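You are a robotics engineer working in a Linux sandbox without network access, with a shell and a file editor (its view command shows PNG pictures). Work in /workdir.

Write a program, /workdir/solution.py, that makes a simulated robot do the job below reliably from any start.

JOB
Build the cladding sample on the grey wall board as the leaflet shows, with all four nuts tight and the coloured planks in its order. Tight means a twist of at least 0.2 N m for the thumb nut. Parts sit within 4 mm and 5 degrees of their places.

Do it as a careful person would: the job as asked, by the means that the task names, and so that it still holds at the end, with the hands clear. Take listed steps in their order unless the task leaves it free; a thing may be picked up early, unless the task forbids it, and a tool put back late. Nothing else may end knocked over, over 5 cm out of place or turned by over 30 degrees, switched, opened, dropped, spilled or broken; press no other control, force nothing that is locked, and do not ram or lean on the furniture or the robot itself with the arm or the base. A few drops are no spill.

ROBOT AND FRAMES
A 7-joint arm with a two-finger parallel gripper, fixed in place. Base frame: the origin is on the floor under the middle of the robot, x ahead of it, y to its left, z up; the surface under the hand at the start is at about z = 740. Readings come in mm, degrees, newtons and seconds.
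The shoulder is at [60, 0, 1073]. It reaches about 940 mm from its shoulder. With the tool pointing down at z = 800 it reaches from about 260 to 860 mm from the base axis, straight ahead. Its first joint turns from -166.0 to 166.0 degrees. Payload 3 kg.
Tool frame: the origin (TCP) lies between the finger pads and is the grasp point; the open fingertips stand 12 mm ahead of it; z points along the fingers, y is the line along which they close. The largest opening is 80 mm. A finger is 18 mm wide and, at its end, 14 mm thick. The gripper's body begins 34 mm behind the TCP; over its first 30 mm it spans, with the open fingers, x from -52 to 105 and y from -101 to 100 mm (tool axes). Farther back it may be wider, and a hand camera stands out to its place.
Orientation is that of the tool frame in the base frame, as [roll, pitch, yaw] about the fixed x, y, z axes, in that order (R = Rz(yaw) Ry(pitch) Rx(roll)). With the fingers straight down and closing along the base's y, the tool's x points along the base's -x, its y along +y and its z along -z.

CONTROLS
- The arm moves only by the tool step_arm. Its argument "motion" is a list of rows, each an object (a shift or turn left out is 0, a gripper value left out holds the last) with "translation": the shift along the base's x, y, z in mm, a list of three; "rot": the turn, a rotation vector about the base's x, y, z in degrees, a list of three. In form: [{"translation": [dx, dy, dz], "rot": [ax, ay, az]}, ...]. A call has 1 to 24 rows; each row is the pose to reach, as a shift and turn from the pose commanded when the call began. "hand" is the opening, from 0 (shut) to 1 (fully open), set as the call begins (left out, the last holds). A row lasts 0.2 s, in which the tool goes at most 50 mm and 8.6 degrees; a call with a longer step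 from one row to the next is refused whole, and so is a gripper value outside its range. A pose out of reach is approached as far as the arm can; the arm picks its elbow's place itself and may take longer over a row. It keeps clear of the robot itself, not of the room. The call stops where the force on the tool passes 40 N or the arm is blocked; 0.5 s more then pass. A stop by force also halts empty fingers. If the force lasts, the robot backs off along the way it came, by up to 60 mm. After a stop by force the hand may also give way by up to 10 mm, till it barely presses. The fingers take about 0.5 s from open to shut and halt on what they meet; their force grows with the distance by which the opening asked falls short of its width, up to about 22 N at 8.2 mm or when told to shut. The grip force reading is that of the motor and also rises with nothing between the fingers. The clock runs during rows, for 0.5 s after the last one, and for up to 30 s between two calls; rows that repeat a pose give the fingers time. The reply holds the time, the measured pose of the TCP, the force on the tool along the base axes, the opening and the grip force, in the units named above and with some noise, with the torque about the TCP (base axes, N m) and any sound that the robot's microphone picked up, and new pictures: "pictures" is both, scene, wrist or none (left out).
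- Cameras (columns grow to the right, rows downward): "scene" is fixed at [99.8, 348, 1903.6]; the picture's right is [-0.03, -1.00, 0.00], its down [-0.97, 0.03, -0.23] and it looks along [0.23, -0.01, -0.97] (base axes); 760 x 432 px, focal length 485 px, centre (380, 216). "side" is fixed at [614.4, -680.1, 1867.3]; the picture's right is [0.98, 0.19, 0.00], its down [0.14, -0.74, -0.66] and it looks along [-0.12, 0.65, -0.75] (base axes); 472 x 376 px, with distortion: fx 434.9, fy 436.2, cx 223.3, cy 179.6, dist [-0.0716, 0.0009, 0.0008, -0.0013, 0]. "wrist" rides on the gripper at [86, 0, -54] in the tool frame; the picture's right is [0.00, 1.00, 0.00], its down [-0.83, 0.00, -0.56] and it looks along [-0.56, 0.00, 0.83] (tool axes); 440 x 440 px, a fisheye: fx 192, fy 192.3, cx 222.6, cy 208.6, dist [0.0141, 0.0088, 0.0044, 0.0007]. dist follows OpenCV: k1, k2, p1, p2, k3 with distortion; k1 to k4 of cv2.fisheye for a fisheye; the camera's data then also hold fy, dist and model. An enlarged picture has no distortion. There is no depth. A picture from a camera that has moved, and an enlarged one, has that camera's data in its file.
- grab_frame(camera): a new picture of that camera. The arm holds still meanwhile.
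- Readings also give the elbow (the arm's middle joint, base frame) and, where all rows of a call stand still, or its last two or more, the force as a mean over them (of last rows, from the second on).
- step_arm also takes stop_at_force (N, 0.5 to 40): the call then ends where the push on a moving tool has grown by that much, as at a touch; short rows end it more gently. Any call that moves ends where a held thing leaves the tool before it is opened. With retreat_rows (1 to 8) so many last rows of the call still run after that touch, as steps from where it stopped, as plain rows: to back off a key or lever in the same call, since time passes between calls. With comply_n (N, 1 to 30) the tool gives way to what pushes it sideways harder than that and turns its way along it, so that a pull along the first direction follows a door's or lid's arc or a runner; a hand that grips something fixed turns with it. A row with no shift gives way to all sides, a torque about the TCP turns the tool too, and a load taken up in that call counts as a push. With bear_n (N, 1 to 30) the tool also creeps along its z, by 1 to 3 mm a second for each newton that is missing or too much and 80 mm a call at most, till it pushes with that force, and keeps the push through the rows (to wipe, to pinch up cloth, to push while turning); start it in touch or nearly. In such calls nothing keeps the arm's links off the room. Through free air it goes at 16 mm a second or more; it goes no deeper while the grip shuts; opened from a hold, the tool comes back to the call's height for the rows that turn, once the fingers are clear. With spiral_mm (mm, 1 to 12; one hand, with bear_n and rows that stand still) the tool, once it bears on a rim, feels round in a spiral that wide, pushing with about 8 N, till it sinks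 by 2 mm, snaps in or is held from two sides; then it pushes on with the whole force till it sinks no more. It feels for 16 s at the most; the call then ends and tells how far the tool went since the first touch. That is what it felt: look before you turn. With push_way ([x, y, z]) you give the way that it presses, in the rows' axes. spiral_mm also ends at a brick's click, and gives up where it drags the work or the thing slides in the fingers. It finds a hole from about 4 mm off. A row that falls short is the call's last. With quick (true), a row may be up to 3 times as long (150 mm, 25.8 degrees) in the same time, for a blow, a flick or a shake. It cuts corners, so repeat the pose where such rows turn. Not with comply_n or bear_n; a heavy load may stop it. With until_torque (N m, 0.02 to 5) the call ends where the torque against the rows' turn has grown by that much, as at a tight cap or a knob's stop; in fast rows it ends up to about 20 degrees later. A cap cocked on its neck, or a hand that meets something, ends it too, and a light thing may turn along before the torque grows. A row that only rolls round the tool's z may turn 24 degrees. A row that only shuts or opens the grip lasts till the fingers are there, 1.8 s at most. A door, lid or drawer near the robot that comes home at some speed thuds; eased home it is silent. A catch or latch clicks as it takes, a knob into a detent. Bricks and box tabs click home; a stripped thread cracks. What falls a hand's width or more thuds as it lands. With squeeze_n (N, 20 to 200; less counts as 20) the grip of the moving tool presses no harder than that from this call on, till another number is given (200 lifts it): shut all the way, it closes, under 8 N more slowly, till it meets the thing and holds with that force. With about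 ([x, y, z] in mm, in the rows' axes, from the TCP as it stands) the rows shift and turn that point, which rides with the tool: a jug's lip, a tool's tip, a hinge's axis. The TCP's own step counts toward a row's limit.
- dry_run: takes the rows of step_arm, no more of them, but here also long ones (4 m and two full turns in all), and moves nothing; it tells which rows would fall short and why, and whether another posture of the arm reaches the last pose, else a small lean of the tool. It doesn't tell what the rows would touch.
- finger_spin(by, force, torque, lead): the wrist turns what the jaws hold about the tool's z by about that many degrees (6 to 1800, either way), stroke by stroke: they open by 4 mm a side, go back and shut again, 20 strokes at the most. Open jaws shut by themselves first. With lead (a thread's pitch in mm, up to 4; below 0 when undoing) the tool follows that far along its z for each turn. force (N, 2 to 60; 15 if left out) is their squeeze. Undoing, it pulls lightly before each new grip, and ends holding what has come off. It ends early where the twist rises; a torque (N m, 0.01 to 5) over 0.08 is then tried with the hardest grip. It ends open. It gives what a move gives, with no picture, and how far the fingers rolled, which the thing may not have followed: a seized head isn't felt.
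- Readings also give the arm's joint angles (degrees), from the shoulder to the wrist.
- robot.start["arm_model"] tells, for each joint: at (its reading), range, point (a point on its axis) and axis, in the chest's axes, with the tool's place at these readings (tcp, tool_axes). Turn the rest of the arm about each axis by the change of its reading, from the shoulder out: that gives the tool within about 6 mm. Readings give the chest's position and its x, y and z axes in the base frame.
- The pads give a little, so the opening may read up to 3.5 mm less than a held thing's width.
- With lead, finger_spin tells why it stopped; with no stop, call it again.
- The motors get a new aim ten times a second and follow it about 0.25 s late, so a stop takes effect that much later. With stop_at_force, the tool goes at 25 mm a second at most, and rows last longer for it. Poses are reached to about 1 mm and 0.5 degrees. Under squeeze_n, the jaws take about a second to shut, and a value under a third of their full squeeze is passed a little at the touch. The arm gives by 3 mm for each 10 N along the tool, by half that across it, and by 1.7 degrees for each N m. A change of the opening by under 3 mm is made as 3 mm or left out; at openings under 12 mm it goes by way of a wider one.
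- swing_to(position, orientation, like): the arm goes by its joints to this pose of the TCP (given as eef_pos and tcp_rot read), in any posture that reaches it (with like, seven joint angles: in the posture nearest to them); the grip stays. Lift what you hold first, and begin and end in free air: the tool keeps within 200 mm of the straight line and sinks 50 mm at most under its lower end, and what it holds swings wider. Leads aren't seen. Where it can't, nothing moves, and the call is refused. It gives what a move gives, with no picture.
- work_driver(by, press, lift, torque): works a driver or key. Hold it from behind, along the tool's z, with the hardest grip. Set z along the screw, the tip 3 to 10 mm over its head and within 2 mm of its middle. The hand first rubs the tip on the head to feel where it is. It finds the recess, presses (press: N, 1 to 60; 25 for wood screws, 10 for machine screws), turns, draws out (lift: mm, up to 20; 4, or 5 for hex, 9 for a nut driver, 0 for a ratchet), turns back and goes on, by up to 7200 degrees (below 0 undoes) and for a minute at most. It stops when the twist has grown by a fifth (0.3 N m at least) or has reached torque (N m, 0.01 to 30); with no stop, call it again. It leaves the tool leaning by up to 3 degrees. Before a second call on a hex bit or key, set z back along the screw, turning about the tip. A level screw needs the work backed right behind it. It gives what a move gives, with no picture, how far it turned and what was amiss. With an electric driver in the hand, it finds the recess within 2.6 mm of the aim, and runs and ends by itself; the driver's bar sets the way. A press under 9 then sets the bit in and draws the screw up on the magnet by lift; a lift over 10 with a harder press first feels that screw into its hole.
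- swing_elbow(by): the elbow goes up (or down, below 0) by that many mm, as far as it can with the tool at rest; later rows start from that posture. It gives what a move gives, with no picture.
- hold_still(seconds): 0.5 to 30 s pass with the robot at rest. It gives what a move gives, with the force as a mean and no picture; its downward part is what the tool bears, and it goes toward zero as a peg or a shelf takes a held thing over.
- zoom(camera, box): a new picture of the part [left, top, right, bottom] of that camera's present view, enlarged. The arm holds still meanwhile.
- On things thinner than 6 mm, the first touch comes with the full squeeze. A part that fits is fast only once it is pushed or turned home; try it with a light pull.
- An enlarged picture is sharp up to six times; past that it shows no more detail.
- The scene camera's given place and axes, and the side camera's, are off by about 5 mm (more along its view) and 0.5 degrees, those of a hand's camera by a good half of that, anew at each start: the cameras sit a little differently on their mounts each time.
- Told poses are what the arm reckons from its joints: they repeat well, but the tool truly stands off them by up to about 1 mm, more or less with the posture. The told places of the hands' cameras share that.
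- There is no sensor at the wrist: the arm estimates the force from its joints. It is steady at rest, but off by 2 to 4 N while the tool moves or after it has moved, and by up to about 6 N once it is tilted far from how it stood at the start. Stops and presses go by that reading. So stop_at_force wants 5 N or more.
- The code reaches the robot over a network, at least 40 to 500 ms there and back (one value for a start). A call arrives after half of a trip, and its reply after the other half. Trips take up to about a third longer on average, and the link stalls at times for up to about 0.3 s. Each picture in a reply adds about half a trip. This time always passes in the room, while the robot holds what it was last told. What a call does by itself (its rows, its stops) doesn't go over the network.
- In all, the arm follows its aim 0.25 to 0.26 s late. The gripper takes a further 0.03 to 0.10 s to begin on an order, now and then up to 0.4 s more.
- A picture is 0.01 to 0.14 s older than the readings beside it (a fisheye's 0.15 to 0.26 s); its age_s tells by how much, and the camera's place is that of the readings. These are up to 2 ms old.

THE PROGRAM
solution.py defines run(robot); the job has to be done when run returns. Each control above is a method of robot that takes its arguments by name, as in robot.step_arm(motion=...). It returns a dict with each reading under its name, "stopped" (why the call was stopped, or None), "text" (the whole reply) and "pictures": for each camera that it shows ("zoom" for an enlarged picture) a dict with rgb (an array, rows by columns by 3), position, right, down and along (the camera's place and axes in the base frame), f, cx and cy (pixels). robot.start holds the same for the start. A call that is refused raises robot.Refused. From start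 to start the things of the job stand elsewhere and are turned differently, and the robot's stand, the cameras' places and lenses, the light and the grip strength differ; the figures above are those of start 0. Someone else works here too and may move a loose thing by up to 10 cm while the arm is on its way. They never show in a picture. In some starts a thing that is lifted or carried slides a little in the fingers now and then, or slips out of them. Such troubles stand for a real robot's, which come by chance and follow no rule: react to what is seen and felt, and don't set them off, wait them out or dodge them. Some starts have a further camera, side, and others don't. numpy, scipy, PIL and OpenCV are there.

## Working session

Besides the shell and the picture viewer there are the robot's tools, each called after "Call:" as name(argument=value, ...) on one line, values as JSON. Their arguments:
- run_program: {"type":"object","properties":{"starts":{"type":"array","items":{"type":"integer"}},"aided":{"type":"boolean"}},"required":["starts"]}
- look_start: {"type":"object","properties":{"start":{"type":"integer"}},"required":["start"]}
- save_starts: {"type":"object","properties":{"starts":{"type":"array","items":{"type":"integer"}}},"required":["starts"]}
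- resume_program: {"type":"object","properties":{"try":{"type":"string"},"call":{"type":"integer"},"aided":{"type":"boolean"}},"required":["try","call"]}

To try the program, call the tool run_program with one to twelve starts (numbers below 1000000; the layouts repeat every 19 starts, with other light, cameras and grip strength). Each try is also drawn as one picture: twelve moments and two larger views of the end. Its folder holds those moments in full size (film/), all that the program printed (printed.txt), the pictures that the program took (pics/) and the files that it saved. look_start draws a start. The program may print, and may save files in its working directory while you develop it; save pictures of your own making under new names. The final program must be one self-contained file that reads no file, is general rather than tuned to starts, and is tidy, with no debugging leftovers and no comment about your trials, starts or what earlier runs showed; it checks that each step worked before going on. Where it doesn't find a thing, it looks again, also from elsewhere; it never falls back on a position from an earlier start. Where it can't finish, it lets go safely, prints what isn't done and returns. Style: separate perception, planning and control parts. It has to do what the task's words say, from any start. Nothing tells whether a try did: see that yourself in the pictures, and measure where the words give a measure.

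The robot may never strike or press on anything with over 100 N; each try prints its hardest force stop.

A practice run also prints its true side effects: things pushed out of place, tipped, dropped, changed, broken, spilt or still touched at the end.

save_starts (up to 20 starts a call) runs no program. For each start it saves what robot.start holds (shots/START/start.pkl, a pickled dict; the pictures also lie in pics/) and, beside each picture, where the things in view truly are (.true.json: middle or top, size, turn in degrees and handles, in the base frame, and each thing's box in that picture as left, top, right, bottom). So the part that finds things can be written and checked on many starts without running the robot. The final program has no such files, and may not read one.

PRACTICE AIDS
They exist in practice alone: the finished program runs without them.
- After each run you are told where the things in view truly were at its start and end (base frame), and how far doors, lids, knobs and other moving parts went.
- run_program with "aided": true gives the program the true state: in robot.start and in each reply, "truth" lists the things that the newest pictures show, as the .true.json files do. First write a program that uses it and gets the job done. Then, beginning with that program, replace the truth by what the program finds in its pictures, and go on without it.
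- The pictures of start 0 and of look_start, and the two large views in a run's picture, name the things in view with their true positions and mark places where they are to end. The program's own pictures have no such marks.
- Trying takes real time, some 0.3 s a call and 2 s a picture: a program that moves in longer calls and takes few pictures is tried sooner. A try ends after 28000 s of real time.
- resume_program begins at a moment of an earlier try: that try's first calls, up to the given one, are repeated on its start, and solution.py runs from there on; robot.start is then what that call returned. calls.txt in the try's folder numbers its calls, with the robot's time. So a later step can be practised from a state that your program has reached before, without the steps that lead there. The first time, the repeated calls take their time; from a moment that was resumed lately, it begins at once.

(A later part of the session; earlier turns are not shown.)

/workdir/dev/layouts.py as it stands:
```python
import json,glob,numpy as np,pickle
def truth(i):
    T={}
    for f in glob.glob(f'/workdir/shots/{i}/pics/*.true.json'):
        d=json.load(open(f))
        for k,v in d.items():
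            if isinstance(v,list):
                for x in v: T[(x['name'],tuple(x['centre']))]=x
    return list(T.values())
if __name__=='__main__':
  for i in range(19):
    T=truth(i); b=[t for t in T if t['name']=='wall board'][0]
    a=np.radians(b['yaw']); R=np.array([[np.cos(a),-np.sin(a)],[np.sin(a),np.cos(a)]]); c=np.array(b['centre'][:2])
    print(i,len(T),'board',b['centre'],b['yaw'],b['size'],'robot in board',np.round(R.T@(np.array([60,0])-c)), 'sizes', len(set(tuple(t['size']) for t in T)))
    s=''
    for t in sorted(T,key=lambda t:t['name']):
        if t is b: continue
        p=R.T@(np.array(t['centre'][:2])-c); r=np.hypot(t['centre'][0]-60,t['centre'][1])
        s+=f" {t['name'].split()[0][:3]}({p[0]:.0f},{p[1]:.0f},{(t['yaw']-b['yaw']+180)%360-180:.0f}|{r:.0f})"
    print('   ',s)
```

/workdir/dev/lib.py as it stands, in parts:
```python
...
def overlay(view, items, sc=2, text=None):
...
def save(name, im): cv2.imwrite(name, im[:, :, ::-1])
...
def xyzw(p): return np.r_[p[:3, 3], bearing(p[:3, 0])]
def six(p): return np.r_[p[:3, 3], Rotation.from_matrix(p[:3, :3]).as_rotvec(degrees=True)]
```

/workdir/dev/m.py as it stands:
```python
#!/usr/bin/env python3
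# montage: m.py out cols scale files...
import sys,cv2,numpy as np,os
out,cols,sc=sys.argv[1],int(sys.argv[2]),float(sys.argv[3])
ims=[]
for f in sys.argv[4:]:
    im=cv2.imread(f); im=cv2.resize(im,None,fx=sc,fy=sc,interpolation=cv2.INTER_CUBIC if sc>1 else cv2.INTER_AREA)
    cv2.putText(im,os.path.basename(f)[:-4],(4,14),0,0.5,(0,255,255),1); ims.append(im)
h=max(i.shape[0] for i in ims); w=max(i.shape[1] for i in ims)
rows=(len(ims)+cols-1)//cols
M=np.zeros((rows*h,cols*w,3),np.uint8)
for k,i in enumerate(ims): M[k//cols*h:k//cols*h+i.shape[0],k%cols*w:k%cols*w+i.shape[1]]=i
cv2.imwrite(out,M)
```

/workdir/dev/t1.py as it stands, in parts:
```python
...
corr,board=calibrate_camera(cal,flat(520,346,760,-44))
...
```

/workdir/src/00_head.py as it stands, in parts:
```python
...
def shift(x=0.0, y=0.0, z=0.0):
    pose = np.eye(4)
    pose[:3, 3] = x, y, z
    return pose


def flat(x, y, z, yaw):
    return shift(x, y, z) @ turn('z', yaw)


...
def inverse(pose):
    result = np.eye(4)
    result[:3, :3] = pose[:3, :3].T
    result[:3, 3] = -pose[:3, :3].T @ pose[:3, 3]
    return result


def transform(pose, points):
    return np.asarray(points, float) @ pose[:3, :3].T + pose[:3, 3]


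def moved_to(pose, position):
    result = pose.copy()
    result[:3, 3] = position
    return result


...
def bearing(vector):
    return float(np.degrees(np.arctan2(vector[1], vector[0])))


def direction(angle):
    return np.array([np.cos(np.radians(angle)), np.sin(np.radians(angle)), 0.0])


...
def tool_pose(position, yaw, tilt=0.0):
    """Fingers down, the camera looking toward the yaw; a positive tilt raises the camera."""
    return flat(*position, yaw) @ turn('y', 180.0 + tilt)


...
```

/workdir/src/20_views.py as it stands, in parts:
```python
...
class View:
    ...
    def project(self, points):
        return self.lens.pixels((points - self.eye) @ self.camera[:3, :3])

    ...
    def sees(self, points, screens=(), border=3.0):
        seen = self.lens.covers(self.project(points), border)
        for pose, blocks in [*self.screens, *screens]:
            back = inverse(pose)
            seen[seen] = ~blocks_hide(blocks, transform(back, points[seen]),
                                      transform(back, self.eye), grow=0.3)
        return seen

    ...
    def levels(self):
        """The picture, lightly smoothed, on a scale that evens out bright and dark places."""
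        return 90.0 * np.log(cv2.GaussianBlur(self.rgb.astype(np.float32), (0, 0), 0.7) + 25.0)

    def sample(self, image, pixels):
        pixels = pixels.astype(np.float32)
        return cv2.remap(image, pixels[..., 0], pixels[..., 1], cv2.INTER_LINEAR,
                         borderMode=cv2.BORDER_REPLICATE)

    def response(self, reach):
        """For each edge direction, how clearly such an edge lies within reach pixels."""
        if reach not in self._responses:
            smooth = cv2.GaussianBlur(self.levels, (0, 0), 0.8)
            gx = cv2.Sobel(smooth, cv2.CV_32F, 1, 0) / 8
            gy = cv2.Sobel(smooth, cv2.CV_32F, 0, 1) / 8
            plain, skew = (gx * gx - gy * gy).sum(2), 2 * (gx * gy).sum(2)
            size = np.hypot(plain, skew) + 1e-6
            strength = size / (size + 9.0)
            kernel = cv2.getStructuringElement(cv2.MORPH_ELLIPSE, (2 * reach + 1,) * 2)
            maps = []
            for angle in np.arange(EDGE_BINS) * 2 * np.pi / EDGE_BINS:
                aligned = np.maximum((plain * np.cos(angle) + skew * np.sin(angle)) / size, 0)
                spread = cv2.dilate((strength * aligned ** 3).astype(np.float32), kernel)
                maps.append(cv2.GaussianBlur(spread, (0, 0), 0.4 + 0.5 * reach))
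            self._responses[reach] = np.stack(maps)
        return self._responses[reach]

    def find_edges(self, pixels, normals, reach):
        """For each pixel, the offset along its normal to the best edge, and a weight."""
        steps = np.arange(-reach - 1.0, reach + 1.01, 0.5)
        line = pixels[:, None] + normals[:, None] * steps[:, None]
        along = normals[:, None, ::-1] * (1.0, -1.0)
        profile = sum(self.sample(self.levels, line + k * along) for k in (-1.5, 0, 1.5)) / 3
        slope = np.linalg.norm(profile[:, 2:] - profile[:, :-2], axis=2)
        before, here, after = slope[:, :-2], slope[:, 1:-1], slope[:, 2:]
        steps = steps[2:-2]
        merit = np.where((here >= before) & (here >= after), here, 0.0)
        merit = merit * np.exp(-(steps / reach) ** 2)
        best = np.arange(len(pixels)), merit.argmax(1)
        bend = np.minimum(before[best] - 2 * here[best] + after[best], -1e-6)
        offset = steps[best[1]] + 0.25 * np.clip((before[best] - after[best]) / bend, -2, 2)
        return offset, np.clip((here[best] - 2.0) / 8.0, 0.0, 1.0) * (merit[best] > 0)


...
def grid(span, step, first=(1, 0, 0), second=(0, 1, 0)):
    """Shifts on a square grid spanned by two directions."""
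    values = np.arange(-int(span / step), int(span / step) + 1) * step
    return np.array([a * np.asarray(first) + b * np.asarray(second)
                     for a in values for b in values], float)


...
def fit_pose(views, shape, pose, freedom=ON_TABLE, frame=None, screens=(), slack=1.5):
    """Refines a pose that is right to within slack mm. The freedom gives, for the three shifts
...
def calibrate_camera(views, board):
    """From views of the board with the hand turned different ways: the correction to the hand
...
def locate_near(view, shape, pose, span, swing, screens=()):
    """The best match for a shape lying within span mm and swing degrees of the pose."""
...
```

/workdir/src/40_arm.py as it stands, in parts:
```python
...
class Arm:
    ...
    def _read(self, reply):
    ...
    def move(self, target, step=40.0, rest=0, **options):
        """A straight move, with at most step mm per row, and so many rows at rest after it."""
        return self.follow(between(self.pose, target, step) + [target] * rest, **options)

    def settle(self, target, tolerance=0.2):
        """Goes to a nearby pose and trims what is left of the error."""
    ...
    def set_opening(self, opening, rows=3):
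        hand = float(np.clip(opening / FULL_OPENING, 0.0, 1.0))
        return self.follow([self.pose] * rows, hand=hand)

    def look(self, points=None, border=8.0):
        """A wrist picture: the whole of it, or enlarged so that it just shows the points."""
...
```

View /workdir/pics/a.png

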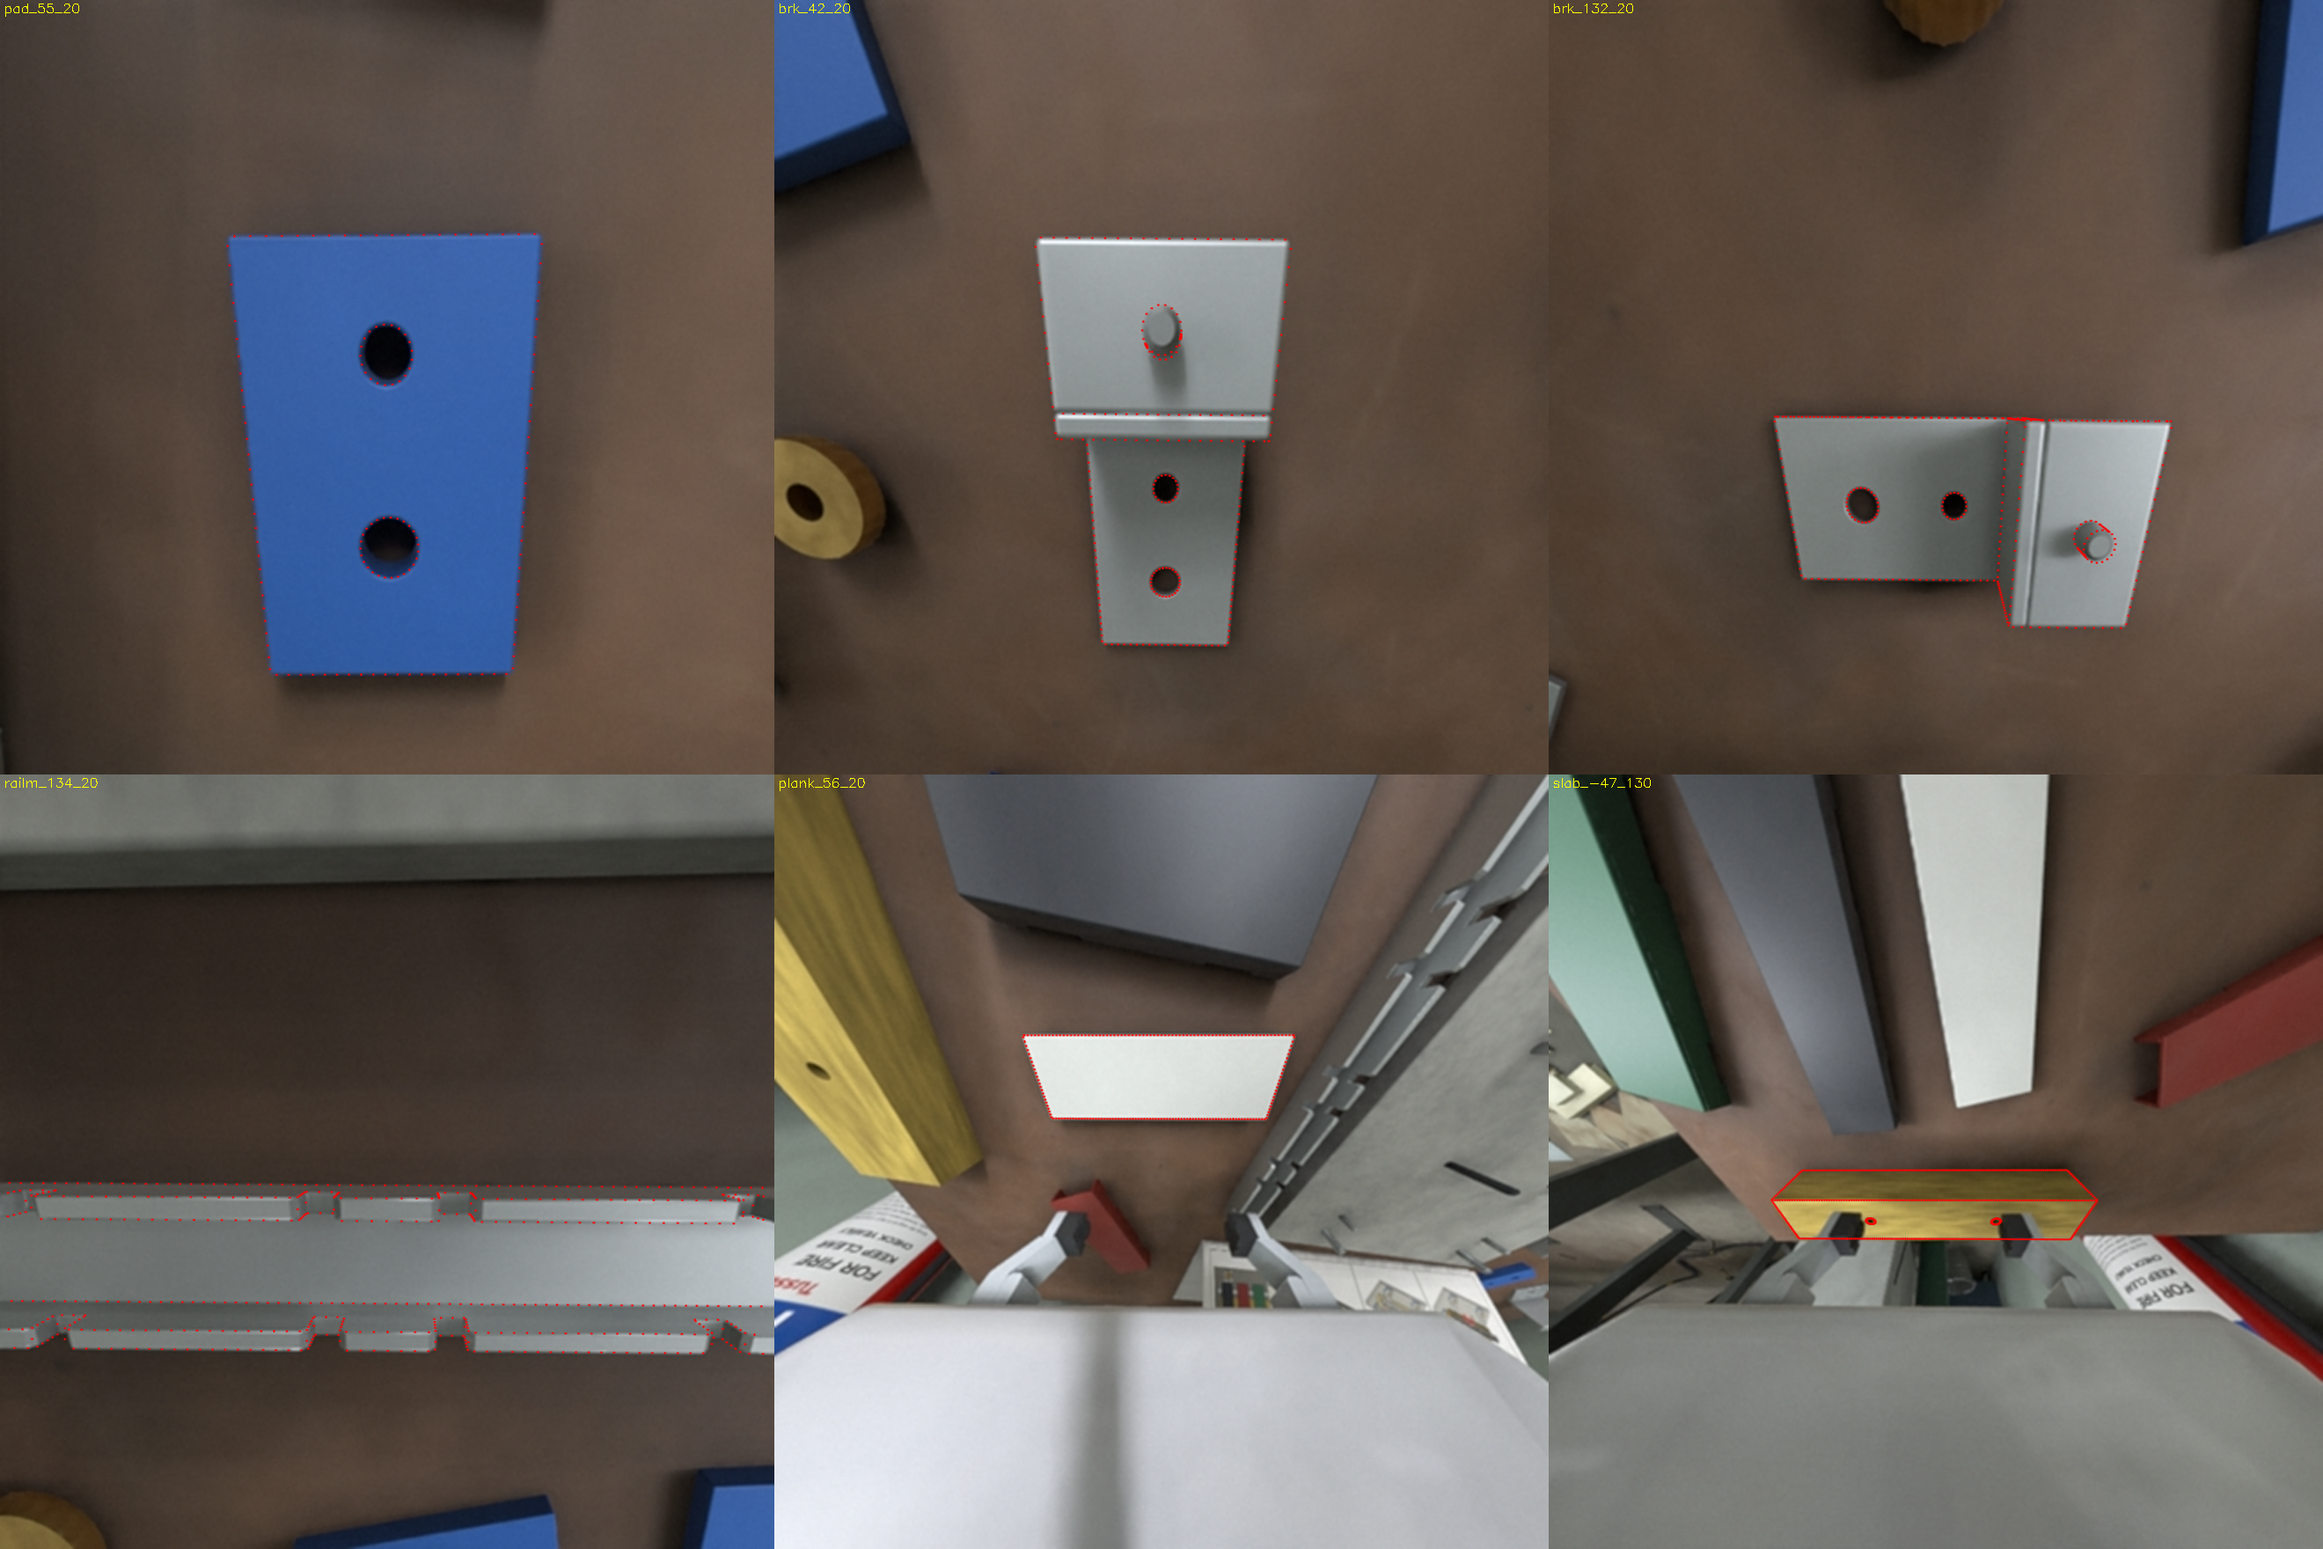

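```bash
cd /workdir; python3 - <<'E'
import re
p='src/20_views.py'; s=open(p).read()
s=s.replace('''        """The picture, lightly smoothed, on a scale that evens out bright and dark places."""
        return 90.0 * np.log(cv2.GaussianBlur(self.rgb.astype(np.float32), (0, 0), 0.7) + 25.0)''','''        return cv2.GaussianBlur(self.rgb.astype(np.float32), (0, 0), 0.7)''')
s=s.replace('''            smooth = cv2.GaussianBlur(self.levels, (0, 0), 0.8)''','''            smooth = 90.0 * np.log(cv2.GaussianBlur(self.levels, (0, 0), 0.8) + 25.0)''')
s=s.replace('''        slope = np.linalg.norm(profile[:, 2:] - profile[:, :-2], axis=2)
''','''        slope = np.linalg.norm(profile[:, 2:] - profile[:, :-2], axis=2)
        slope *= 90.0 / (profile.mean((1, 2))[:, None] + 25.0)
''')
open(p,'w').write(s)
E
python3 dev/t1.py | cut -c1-100 | sed -n '1p;3,12p'
cat > dev/xp.py <<'E'
from lib import *
def tr(robot,name):
    return [flat(*t['centre'][:2],740,t['yaw']) for t in TRUTH if name in t['name']]
from layouts import truth as _truth
class X:
    def __init__(s,robot,start):
        s.a=Arm(robot); s.robot=robot; s.T=_truth(start%19); s.k=0; s.views=[]
    def P(s,n): return [flat(*t['centre'][:2],740,t['yaw']) for t in s.T if n in t['name']]
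    def show(s,v,items,name):
        s.k+=1; save(f'my_{s.k:02d}_{name}.png',overlay(v,items,text=name)); s.views.append((name,v,items))
    def dump(s):
        for n,v,i in s.views: v._responses={}; v.__dict__.pop('levels',None)
        pickle.dump(s.views,open('views.pkl','wb'))
    def calibrate(s):
        a=s.a; b=shift(0,0,20)@s.P('board')[0]; az=bearing(b[:3,3]-SHOULDER); views=[]
        a.move(moved_to(a.pose,[*a.pose[:2,3],1050]))
        for tw,z,back in((-90,960,30),(-45,900,60),(0,980,60),(0,880,90),(45,900,60),(90,960,30),(160,950,-60)):
            yaw=az+tw; cam=b[:3,3]-direction(yaw)*back-direction(az)*30
            p=cam+86*direction(yaw); p[2]=z
            a.move(tool_pose(p,yaw),rest=1); views.append(a.look(transform(b,BOARD.corners)))
        corr,s.board=calibrate_camera(views,b); a.mount=a.told_mount@corr
        print('cal',six(corr),xyzw(s.board),[round(fit_pose([v],BOARD,s.board).support,2) for v in views])
        print([xyzw(inverse(s.board)@fit_pose([v],BOARD,s.board).pose)[[0,1,3]] for v in views])
    def measure(s,shape,pose,name,span=5,swing=5):
        v=s.a.look(transform(pose,shape.corners)); f=fit_pose([v],shape,locate_near(v,shape,pose,span,swing))
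        print(name,xyzw(f.pose),round(f.support,2),f.count); s.show(v,[(shape,f.pose)],name); return f.pose
    def inhand(s,shape,rel,name):
        a=s.a; v=a.look(transform(a.pose@rel,shape.corners))
        f=fit_pose([v],shape,v.tool@rel,(3,.5,3,.5,5,.5),frame=v.tool,slack=2)
        r=inverse(v.tool)@f.pose; print(name,'in hand',six(r@inverse(rel)),round(f.support,2),f.count,'w',a.width); s.show(v,[(shape,f.pose)],name); return r
    def pick(s,shape,pose,grasp,width,name,hover=70):
        a=s.a; t=pose@grasp
        a.move(moved_to(a.pose,[*a.pose[:2,3],900]),hand=1.0)
        a.move(moved_to(t,[*t[:2,3],900]));a.move(shift(0,0,hover)@t,rest=1)
        pose=s.measure(shape,pose,name); t=pose@grasp
        a.move(shift(0,0,25)@t,hand=(width+12)/80); print('st',a.move(t,step=5,stop_at_force=10)); a.settle(t)
        print('err',six(inverse(t)@a.pose)); a.set_opening(0,5); print('w',a.width,a.reply['gripper_force'],a.force)
        rel=inverse(a.pose)@pose
        a.move(moved_to(a.pose,[*a.pose[:2,3],860]),step=25,rest=2); print('lifted force',a.force)
        return s.inhand(shape,rel,name+'_held')
    def place(s,shape,rel,goal,above,name):
        a=s.a; t=s.board@goal@inverse(rel)
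        a.move(moved_to(a.pose,[*a.pose[:2,3],890])); a.move(moved_to(t,[*t[:2,3],890])); a.move(shift(0,0,above+25)@t,rest=1)
        rel=s.inhand(shape,rel,name+'_over')
        v=a.look(transform(s.board@goal,[(-60,-60,0),(60,60,0),(-60,60,0),(60,-60,0)]))
        f=fit_pose([v],BOARD,s.board,screens=[(v.tool@rel,shape.hull)]); print('board',xyzw(inverse(s.board)@f.pose),f.support,f.count); s.show(v,[(BOARD,f.pose)],name+'_board')
        t=f.pose@goal@inverse(rel)
        a.settle(shift(0,0,above+3)@t); print('err',six(inverse(shift(0,0,above+3)@t)@a.pose),a.force)
        print(a.move(shift(0,0,-3)@t,step=1.5,stop_at_force=7)); print('end',six(inverse(t)@a.pose),a.force,a.torque,a.reply.get('sound'))
        return t,rel
    def release(s,width):
        a=s.a; a.set_opening(width+10); a.move(shift(0,0,70)@a.pose,step=20,rest=1)
E
cat > solution.py <<'E'
import sys; sys.path.insert(0,'/workdir/dev')
from xp import *
def run(robot):
    x=X(robot,16); a=x.a
    try:
        x.calibrate()
        pad=min(x.P('pad'),key=lambda p:np.hypot(p[0,3]-280,p[1,3]-497))
        rel=x.pick(PAD,pad,tool_pose((0,0,14),90),40,'pad')
        goal=flat(-90,89,0,0); x.place(PAD,rel,goal,24,'pad'); x.release(40); x.measure(PAD,x.board@goal,'pad_placed'); print(xyzw(x.board@goal))
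        br=min(x.P('bracket'),key=lambda p:np.hypot(p[0,3]-295,p[1,3]-613))
        rel=x.pick(BRACKET,br,tool_pose((0,-19,33),90),40,'brk')
        goal=flat(-90,75.5,10,0); x.place(BRACKET,rel,goal,14,'brk'); x.release(40); x.measure(BRACKET,x.board@goal,'brk_placed'); print(xyzw(x.board@goal))
        a.move(tool_pose((380,300,900),45),rest=1); v=a.look(); save('my_nuts.png',v.rgb)
        pickle.dump((a.mount,a.told_mount,x.board),open('/workdir/dev/state.pkl','wb'))
    finally: x.dump()
E
grep -n "nut" runs/007_start16/solution.py
```

```text
[ 2.79  0.95 -3.1   0.37 -0.38 -0.48] [517.38 349.98 760.   -45.26] 0.9476211071014404
pad_55_20 [280.86 498.17 740.   -34.62] 1.0 146 0.06
pad_55_130 [280.91 498.76 740.   -34.65] 0.94 176 0.06
pad_145_20 [280.87 498.73 740.   -34.71] 1.0 185 0.06
pad_145_130 [280.49 498.79 740.   -34.62] 0.89 185 0.06
brk_42_20 [295.19 614.24 740.   -48.22] 0.91 254 0.07
brk_42_130 [295.84 614.93 740.   -48.19] 0.82 208 0.11
brk_132_20 [295.36 614.48 740.   -48.35] 0.92 355 0.07
brk_132_130 [294.83 614.75 740.   -48.12] 0.9 355 0.07
brk_222_20 [294.87 614.71 740.   -48.18] 0.86 291 0.07
brk_222_130 [294.31 614.53 740.   -48.15] 0.92 312 0.07
12:          ('pad',[280,497,748],45,(55,145)),('brk',[295,613,765],60,(42,132,222)),('nut',[365,530,748],30,(45,)),
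```

Call:
run_program(starts=[16])

```text
start 16: the program ran to its end; ended at 83 s after 69 calls; force stops 0; side effects: none; picture: runs/012_start16/film.png
truly, at the start (base frame, mm): wall board middle [517.0, 349.0, 767.0], turned -45.0 degrees; thermal pad middle [227.0, 428.0, 745.0], turned -43.0 degrees; wall bracket middle [88.0, 558.0, 764.0], turned 94.0 degrees; thermal pad middle [164.0, 464.0, 745.0], turned 148.0 degrees; wall bracket middle [295.0, 613.0, 764.0], turned -48.0 degrees; thermal pad middle [280.0, 497.0, 745.0], turned -35.0 degrees; wall bracket middle [190.0, 696.0, 764.0], turned -4.0 degrees; thermal pad middle [434.0, 656.0, 745.0], turned 109.0 degrees; wall bracket middle [371.0, 788.0, 764.0], turned -174.0 degrees; insulation slab middle [814.0, -11.0, 760.0], turned 43.0 degrees; carrier rail middle [338.0, 451.0, 752.0], turned 44.0 degrees; carrier rail middle [624.0, 199.0, 752.0], turned 43.0 degrees; white plank middle [714.0, 130.0, 750.0], turned -34.0 degrees; green plank middle [584.0, 4.0, 750.0], turned -65.0 degrees; red plank middle [861.0, 240.0, 750.0], turned -105.0 degrees; black plank middle [671.0, 59.0, 750.0], turned -42.0 degrees
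truly, at the end (base frame, mm): wall board middle [517.0, 349.0, 767.0], turned -45.0 degrees; thermal pad middle [227.0, 428.0, 745.0], turned -43.0 degrees; wall bracket middle [88.0, 558.0, 764.0], turned 94.0 degrees; thermal pad middle [164.0, 464.0, 745.0], turned 148.0 degrees; wall bracket middle [507.0, 465.0, 794.0], turned -45.0 degrees; thermal pad middle [517.0, 475.0, 765.0], turned -46.0 degrees; wall bracket middle [190.0, 696.0, 764.0], turned -4.0 degrees; thermal pad middle [434.0, 656.0, 745.0], turned 109.0 degrees; wall bracket middle [371.0, 788.0, 764.0], turned -174.0 degrees; insulation slab middle [814.0, -11.0, 760.0], turned 43.0 degrees; carrier rail middle [338.0, 451.0, 752.0], turned 44.0 degrees; carrier rail middle [624.0, 199.0, 752.0], turned 43.0 degrees; white plank middle [714.0, 130.0, 750.0], turned -34.0 degrees; green plank middle [584.0, 4.0, 750.0], turned -65.0 degrees; red plank middle [861.0, 240.0, 750.0], turned -105.0 degrees; black plank middle [671.0, 59.0, 750.0], turned -42.0 degrees
cal [ 2.4   0.85 -2.68  0.45 -0.31 -0.5 ] [517.18 350.05 760.   -45.22] [0.91, 0.91, 0.85, 0.89, 0.9, 0.91, 0.86]
[array([-0.02, -0.1 ,  0.13]), array([ 0.29,  0.38, -0.04]), array([ 0.08, -0.27, -0.1 ]), array([-0.4 , -0.06, -0.01]), array([-0.09,  0.07, -0.02]), array([-0.07,  0.41,  0.03]), array([ 0.18, -0.03,  0.  ])]
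pad [280.79 498.19 740.   -34.59] 0.89 176
st None
err [ 0.57 -0.04  0.5  -0.    0.    0.01]
w 39.2 23.7 [-0.67  1.01 -1.95]
lifted force [-0.11  0.26 -0.44]
pad_held in hand [-0.27  1.09  0.49 -0.14  0.37 -0.03] 0.91 162 w 39.2
pad_over in hand [ 0.    0.03 -0.02  0.03  0.01 -0.03] 0.91 162 w 39.2
board [ 0.48 -0.11  0.   -0.02] 0.8066298342541437 181
err [-0.23  0.34  0.07  0.18 -0.02 -0.21] [ 0.9  0.6 -1.6]
stopped in row 20: the force on the tool changed by as much as was asked; the commanded pose now lies on the row's line, as far along as the tool got
end [ 0.05  0.05  0.37 -0.12 -0.02  0.19] [0.6 0.4 1.4] [-0.19 -0.03  0.1 ] None
pad_placed [517.53 475.77 760.   -45.4 ] 0.82 176
[516.95 476.62 760.   -45.22]
brk [294.88 613.83 740.   -48.18] 0.52 213
st None
err [-0.18 -0.51  0.2  -0.2  -0.1   0.22]
w 40.0 23.8 [ 0.46  1.11 -0.82]
lifted force [-0.8   0.26 -2.69]
brk_held in hand [-0.86  0.73  0.62  0.03 -0.68 -0.38] 0.74 159 w 40.0
brk_over in hand [-0.5  -0.05  0.08  0.12  0.88  0.13] 0.65 159 w 40.0
board [ 1.03 -0.01  0.   -0.02] 0.6183206106870229 262
err [-0.39 -0.01 -0.09  0.25 -0.2   0.2 ] [-0.4  0.4 -1.6]
None
end [-0.45  0.35  0.71 -0.15 -0.3   0.2 ] [-2.  -0.7  3.3] [-0.06 -0.08  0.18] None
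brk_placed [508.08 466.31 770.   -45.2 ] 0.49 211
[507.37 467.11 770.   -45.22]
```

```bash
cd /workdir/runs/012_start16; ls my_*; python3 ../../dev/m.py ../../pics/a.png 4 0.55 my_0[2-9]*.png my_1*.png my_nuts.png; tail -3 calls.txt
```

```text
my_01_pad.png
my_02_pad_held.png
my_03_pad_over.png
my_04_pad_board.png
my_05_pad_placed.png
my_06_brk.png
my_07_brk_held.png
my_08_brk_over.png
my_09_brk_board.png
my_10_brk_placed.png
my_nuts.png
67 80.8 s zoom
68 82.7 s step_arm
69 82.7 s grab_frame
```

View /workdir/pics/a.png

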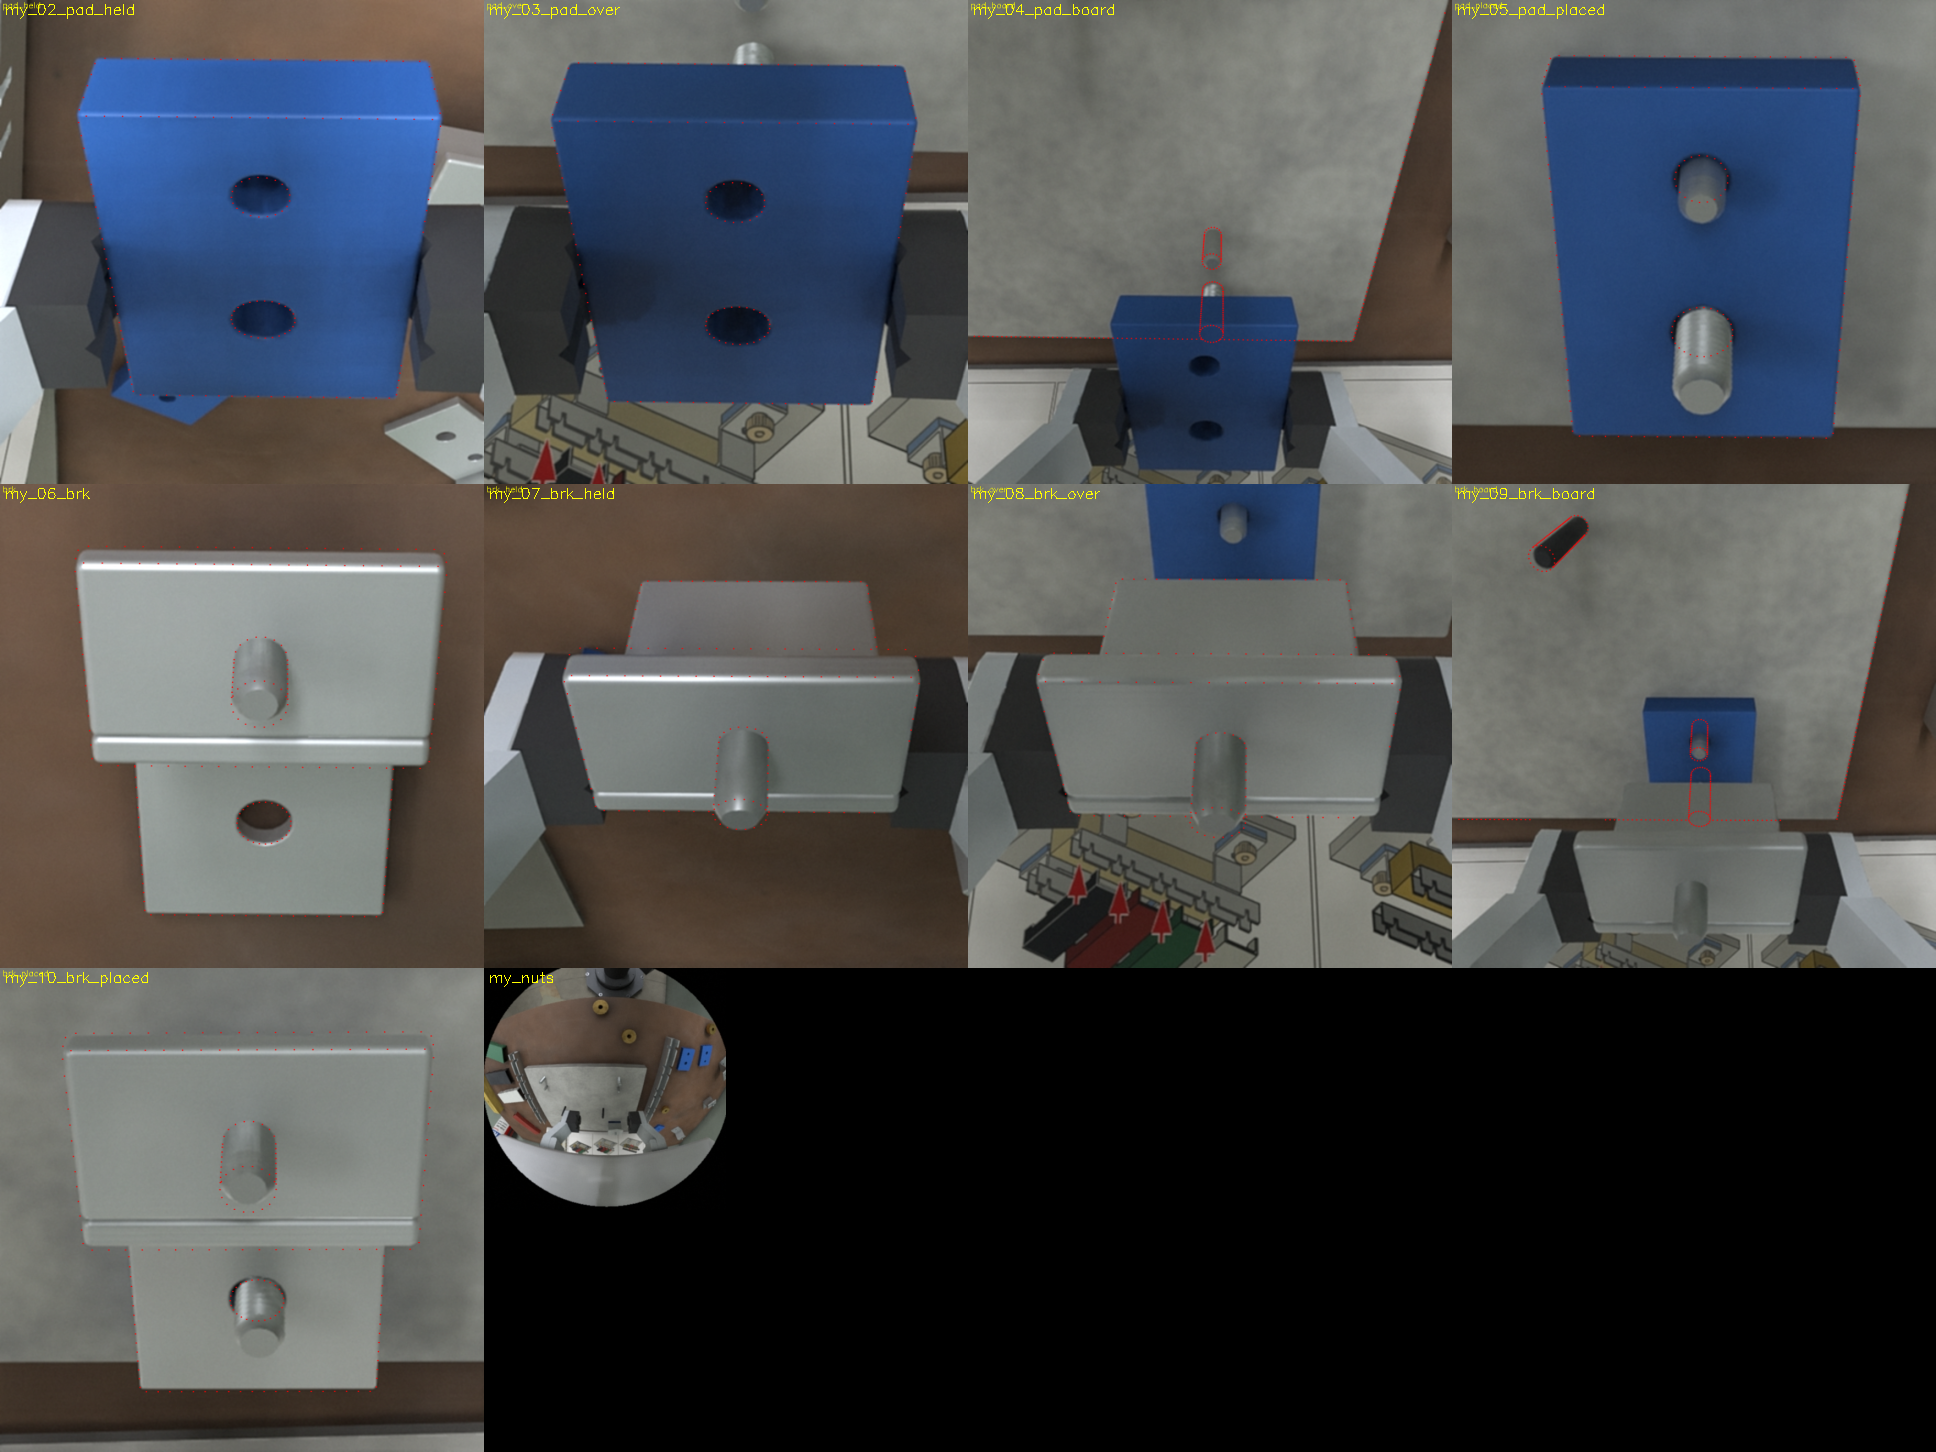

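```bash
cd /workdir; cat > solution.py <<'E'
import sys; sys.path.insert(0,'/workdir/dev')
from xp import *
def brief(r): return {k:v for k,v in r.items() if k not in('pictures','text','chest position','chest axes','elbow','joint angles')}
def run(robot):
    x=X(robot,16); a=x.a
    a.mount,a.told_mount,x.board=pickle.load(open('/workdir/dev/state.pkl','rb'))
    try:
        v=a.look()
        G=grid(200,3)+[350,260,757]; G=G[v.sees(G)]; c=v.sample(v.levels,v.project(G)[None])[0]
        m=(c[:,0]>2*c[:,2])&(c[:,1]>1.6*c[:,2])&(c[:,1]>70); G=G[m]
        p=G[np.argmin(np.linalg.norm(G[:,:2]-[350,260],axis=1))]; p=G[np.linalg.norm(G-p,axis=1)<30].mean(0); print(p)
        nut=flat(p[0],p[1],740,45)
        rel=x.pick(NUT,nut,tool_pose((0,0,18),0),28,'nut')
        goal=flat(-90,98,24,90); t,rel=x.place(NUT,rel,goal,0,'nut')
        print('z rel',a.pose[2,3]-t[2,3])
        r=robot.finger_spin(by=360,lead=1.25); a._read(r); print(r['text']); print(xyzw(inverse(t)@a.pose))
        v=a.look(transform(x.board@goal,NUT.corners*2)); save('my_n1.png',v.rgb)
        r=robot.finger_spin(by=1080,lead=1.25,torque=0.3); a._read(r); print(r['text']); print(xyzw(inverse(t)@a.pose))
        v=a.look(transform(x.board@goal,NUT.corners*2)); save('my_n2.png',v.rgb)
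    finally: x.dump()
E
```

```text
(no output)
```

Call:
resume_program(try="012_start16", call=69)

```text
start 16: the program ran to its end; ended at 194 s after 28 calls; force stops 0; side effects: cl bracket1 is still touched; picture: runs/013_start16/film.png
truly, at the start (base frame, mm): wall board middle [517.0, 349.0, 767.0], turned -45.0 degrees; thermal pad middle [227.0, 428.0, 745.0], turned -43.0 degrees; wall bracket middle [88.0, 558.0, 764.0], turned 94.0 degrees; thermal pad middle [164.0, 464.0, 745.0], turned 148.0 degrees; wall bracket middle [295.0, 613.0, 764.0], turned -48.0 degrees; thermal pad middle [280.0, 497.0, 745.0], turned -35.0 degrees; wall bracket middle [190.0, 696.0, 764.0], turned -4.0 degrees; thermal pad middle [434.0, 656.0, 745.0], turned 109.0 degrees; wall bracket middle [371.0, 788.0, 764.0], turned -174.0 degrees; insulation slab middle [814.0, -11.0, 760.0], turned 43.0 degrees; carrier rail middle [338.0, 451.0, 752.0], turned 44.0 degrees; carrier rail middle [624.0, 199.0, 752.0], turned 43.0 degrees; white plank middle [714.0, 130.0, 750.0], turned -34.0 degrees; green plank middle [584.0, 4.0, 750.0], turned -65.0 degrees; red plank middle [861.0, 240.0, 750.0], turned -105.0 degrees; black plank middle [671.0, 59.0, 750.0], turned -42.0 degrees
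truly, at the end (base frame, mm): wall board middle [516.0, 349.0, 767.0], turned -45.0 degrees; thermal pad middle [227.0, 428.0, 745.0], turned -43.0 degrees; wall bracket middle [88.0, 558.0, 764.0], turned 94.0 degrees; thermal pad middle [164.0, 464.0, 745.0], turned 148.0 degrees; wall bracket middle [506.0, 464.0, 795.0], turned -44.0 degrees; thermal pad middle [516.0, 476.0, 765.0], turned -45.0 degrees; wall bracket middle [190.0, 696.0, 764.0], turned -4.0 degrees; thermal pad middle [434.0, 656.0, 745.0], turned 109.0 degrees; wall bracket middle [371.0, 788.0, 764.0], turned -174.0 degrees; insulation slab middle [814.0, -11.0, 760.0], turned 43.0 degrees; carrier rail middle [338.0, 451.0, 752.0], turned 44.0 degrees; carrier rail middle [624.0, 199.0, 752.0], turned 43.0 degrees; white plank middle [714.0, 130.0, 750.0], turned -34.0 degrees; green plank middle [584.0, 4.0, 750.0], turned -65.0 degrees; red plank middle [861.0, 240.0, 750.0], turned -105.0 degrees; black plank middle [671.0, 59.0, 750.0], turned -42.0 degrees
[309.64 288.36 757.  ]
nut [310.01 291.17 740.    41.95] 0.76 174
st None
err [ 0.6  -0.5   0.4  -0.2  -0.3   0.04]
w 26.6 24.1 [-0.23  1.43 -0.02]
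lifted force [-0.54  0.72 -1.88]
nut_held in hand [-0.49  0.27  0.66 -0.02  0.22 -0.  ] 0.79 147 w 26.6
nut_over in hand [ 0.    0.    0.01  0.01 -0.07 -0.  ] 0.76 149 w 26.6
board [ 1.26 -0.77  0.   -0.06] 0.6372881355932203 295
err [ 0.27  0.26  0.16  0.39 -0.04  0.08] [-0.7  1.9 -1.1]
stopped in row 4: the force on the tool changed by as much as was asked; the commanded pose now lies on the row's line, as far along as the tool got
end [ 0.06  0.19  0.76 -0.11 -0.14  0.08] [-1.   1.   1.6] [-0.19 -0.12  0.12] None
z rel -0.760629162224177
time: 133.3
eef_pos: [522.7, 481.6, 798.6]
tcp_rot: [179.9, 0.4, -135.4]
contact_force: [-0.6, 0.4, -0.8]
mean force: [-0.62, 0.36, -1.1]
torque: [-0.12, -0.16, -0.02]
gripper_width: 41.4
gripper_force: 0.1
joint angles: [30.4, 43.9, 17.3, 98.5, -18.5, 40.1, 12.7]
elbow: [286.2, 160.9, 1245.9]
chest position: [0.0, 0.0, 1073.0]
chest axes: [[1.0, 0.0, 0.0], [0.0, 1.0, 0.0], [0.0, 0.0, 1.0]]
fingers rolled: 360.0
strokes: 4
[-0.34  1.6   3.57  0.08]
time: 193.5
eef_pos: [521.8, 482.1, 795.1]
tcp_rot: [179.3, -0.6, 103.9]
contact_force: [1.4, -0.3, -1.6]
mean force: [0.6, 0.06, -1.59]
torque: [-0.06, 0.08, 0.0]
gripper_width: 41.4
gripper_force: 0.0
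joint angles: [55.5, 42.9, -10.1, 99.2, 11.3, 38.0, 115.3]
elbow: [227.1, 218.0, 1248.8]
chest position: [0.0, 0.0, 1073.0]
chest axes: [[1.0, 0.0, 0.0], [0.0, 1.0, 0.0], [0.0, 0.0, 1.0]]
fingers rolled: 1020.0
strokes: 7
[ -0.02   2.58   7.07 120.78]
```

```bash
cd /workdir/runs/013_start16; python3 ../../dev/m.py ../../pics/a.png 3 0.7 my_01_nut.png my_02_nut_held.png my_04*.png my_n1.png my_n2.png; tail -8 calls.txt; ls film; head -c 600 printed.txt
```

```text
90 103.0 s step_arm
91 104.0 s step_arm
92 104.9 s step_arm
93 106.6 s step_arm
94 133.3 s finger_spin
95 133.4 s zoom
96 193.5 s finger_spin
97 193.6 s zoom
00_0s.png
01_11s.png
02_23s.png
03_35s.png
04_48s.png
05_60s.png
06_66s.png
07_77s.png
08_89s.png
09_99s.png
10_133s.png
11_194s.png
[309.64 288.36 757.  ]
nut [310.01 291.17 740.    41.95] 0.76 174
st None
err [ 0.6  -0.5   0.4  -0.2  -0.3   0.04]
w 26.6 24.1 [-0.23  1.43 -0.02]
lifted force [-0.54  0.72 -1.88]
nut_held in hand [-0.49  0.27  0.66 -0.02  0.22 -0.  ] 0.79 147 w 26.6
nut_over in hand [ 0.    0.    0.01  0.01 -0.07 -0.  ] 0.76 149 w 26.6
board [ 1.26 -0.77  0.   -0.06] 0.6372881355932203 295
err [ 0.27  0.26  0.16  0.39 -0.04  0.08] [-0.7  1.9 -1.1]
stopped in row 4: the force on the tool changed by as much as was asked; the commanded pose now lies on the row's line, as far along as the tool got
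end [ 0.06  0.
```

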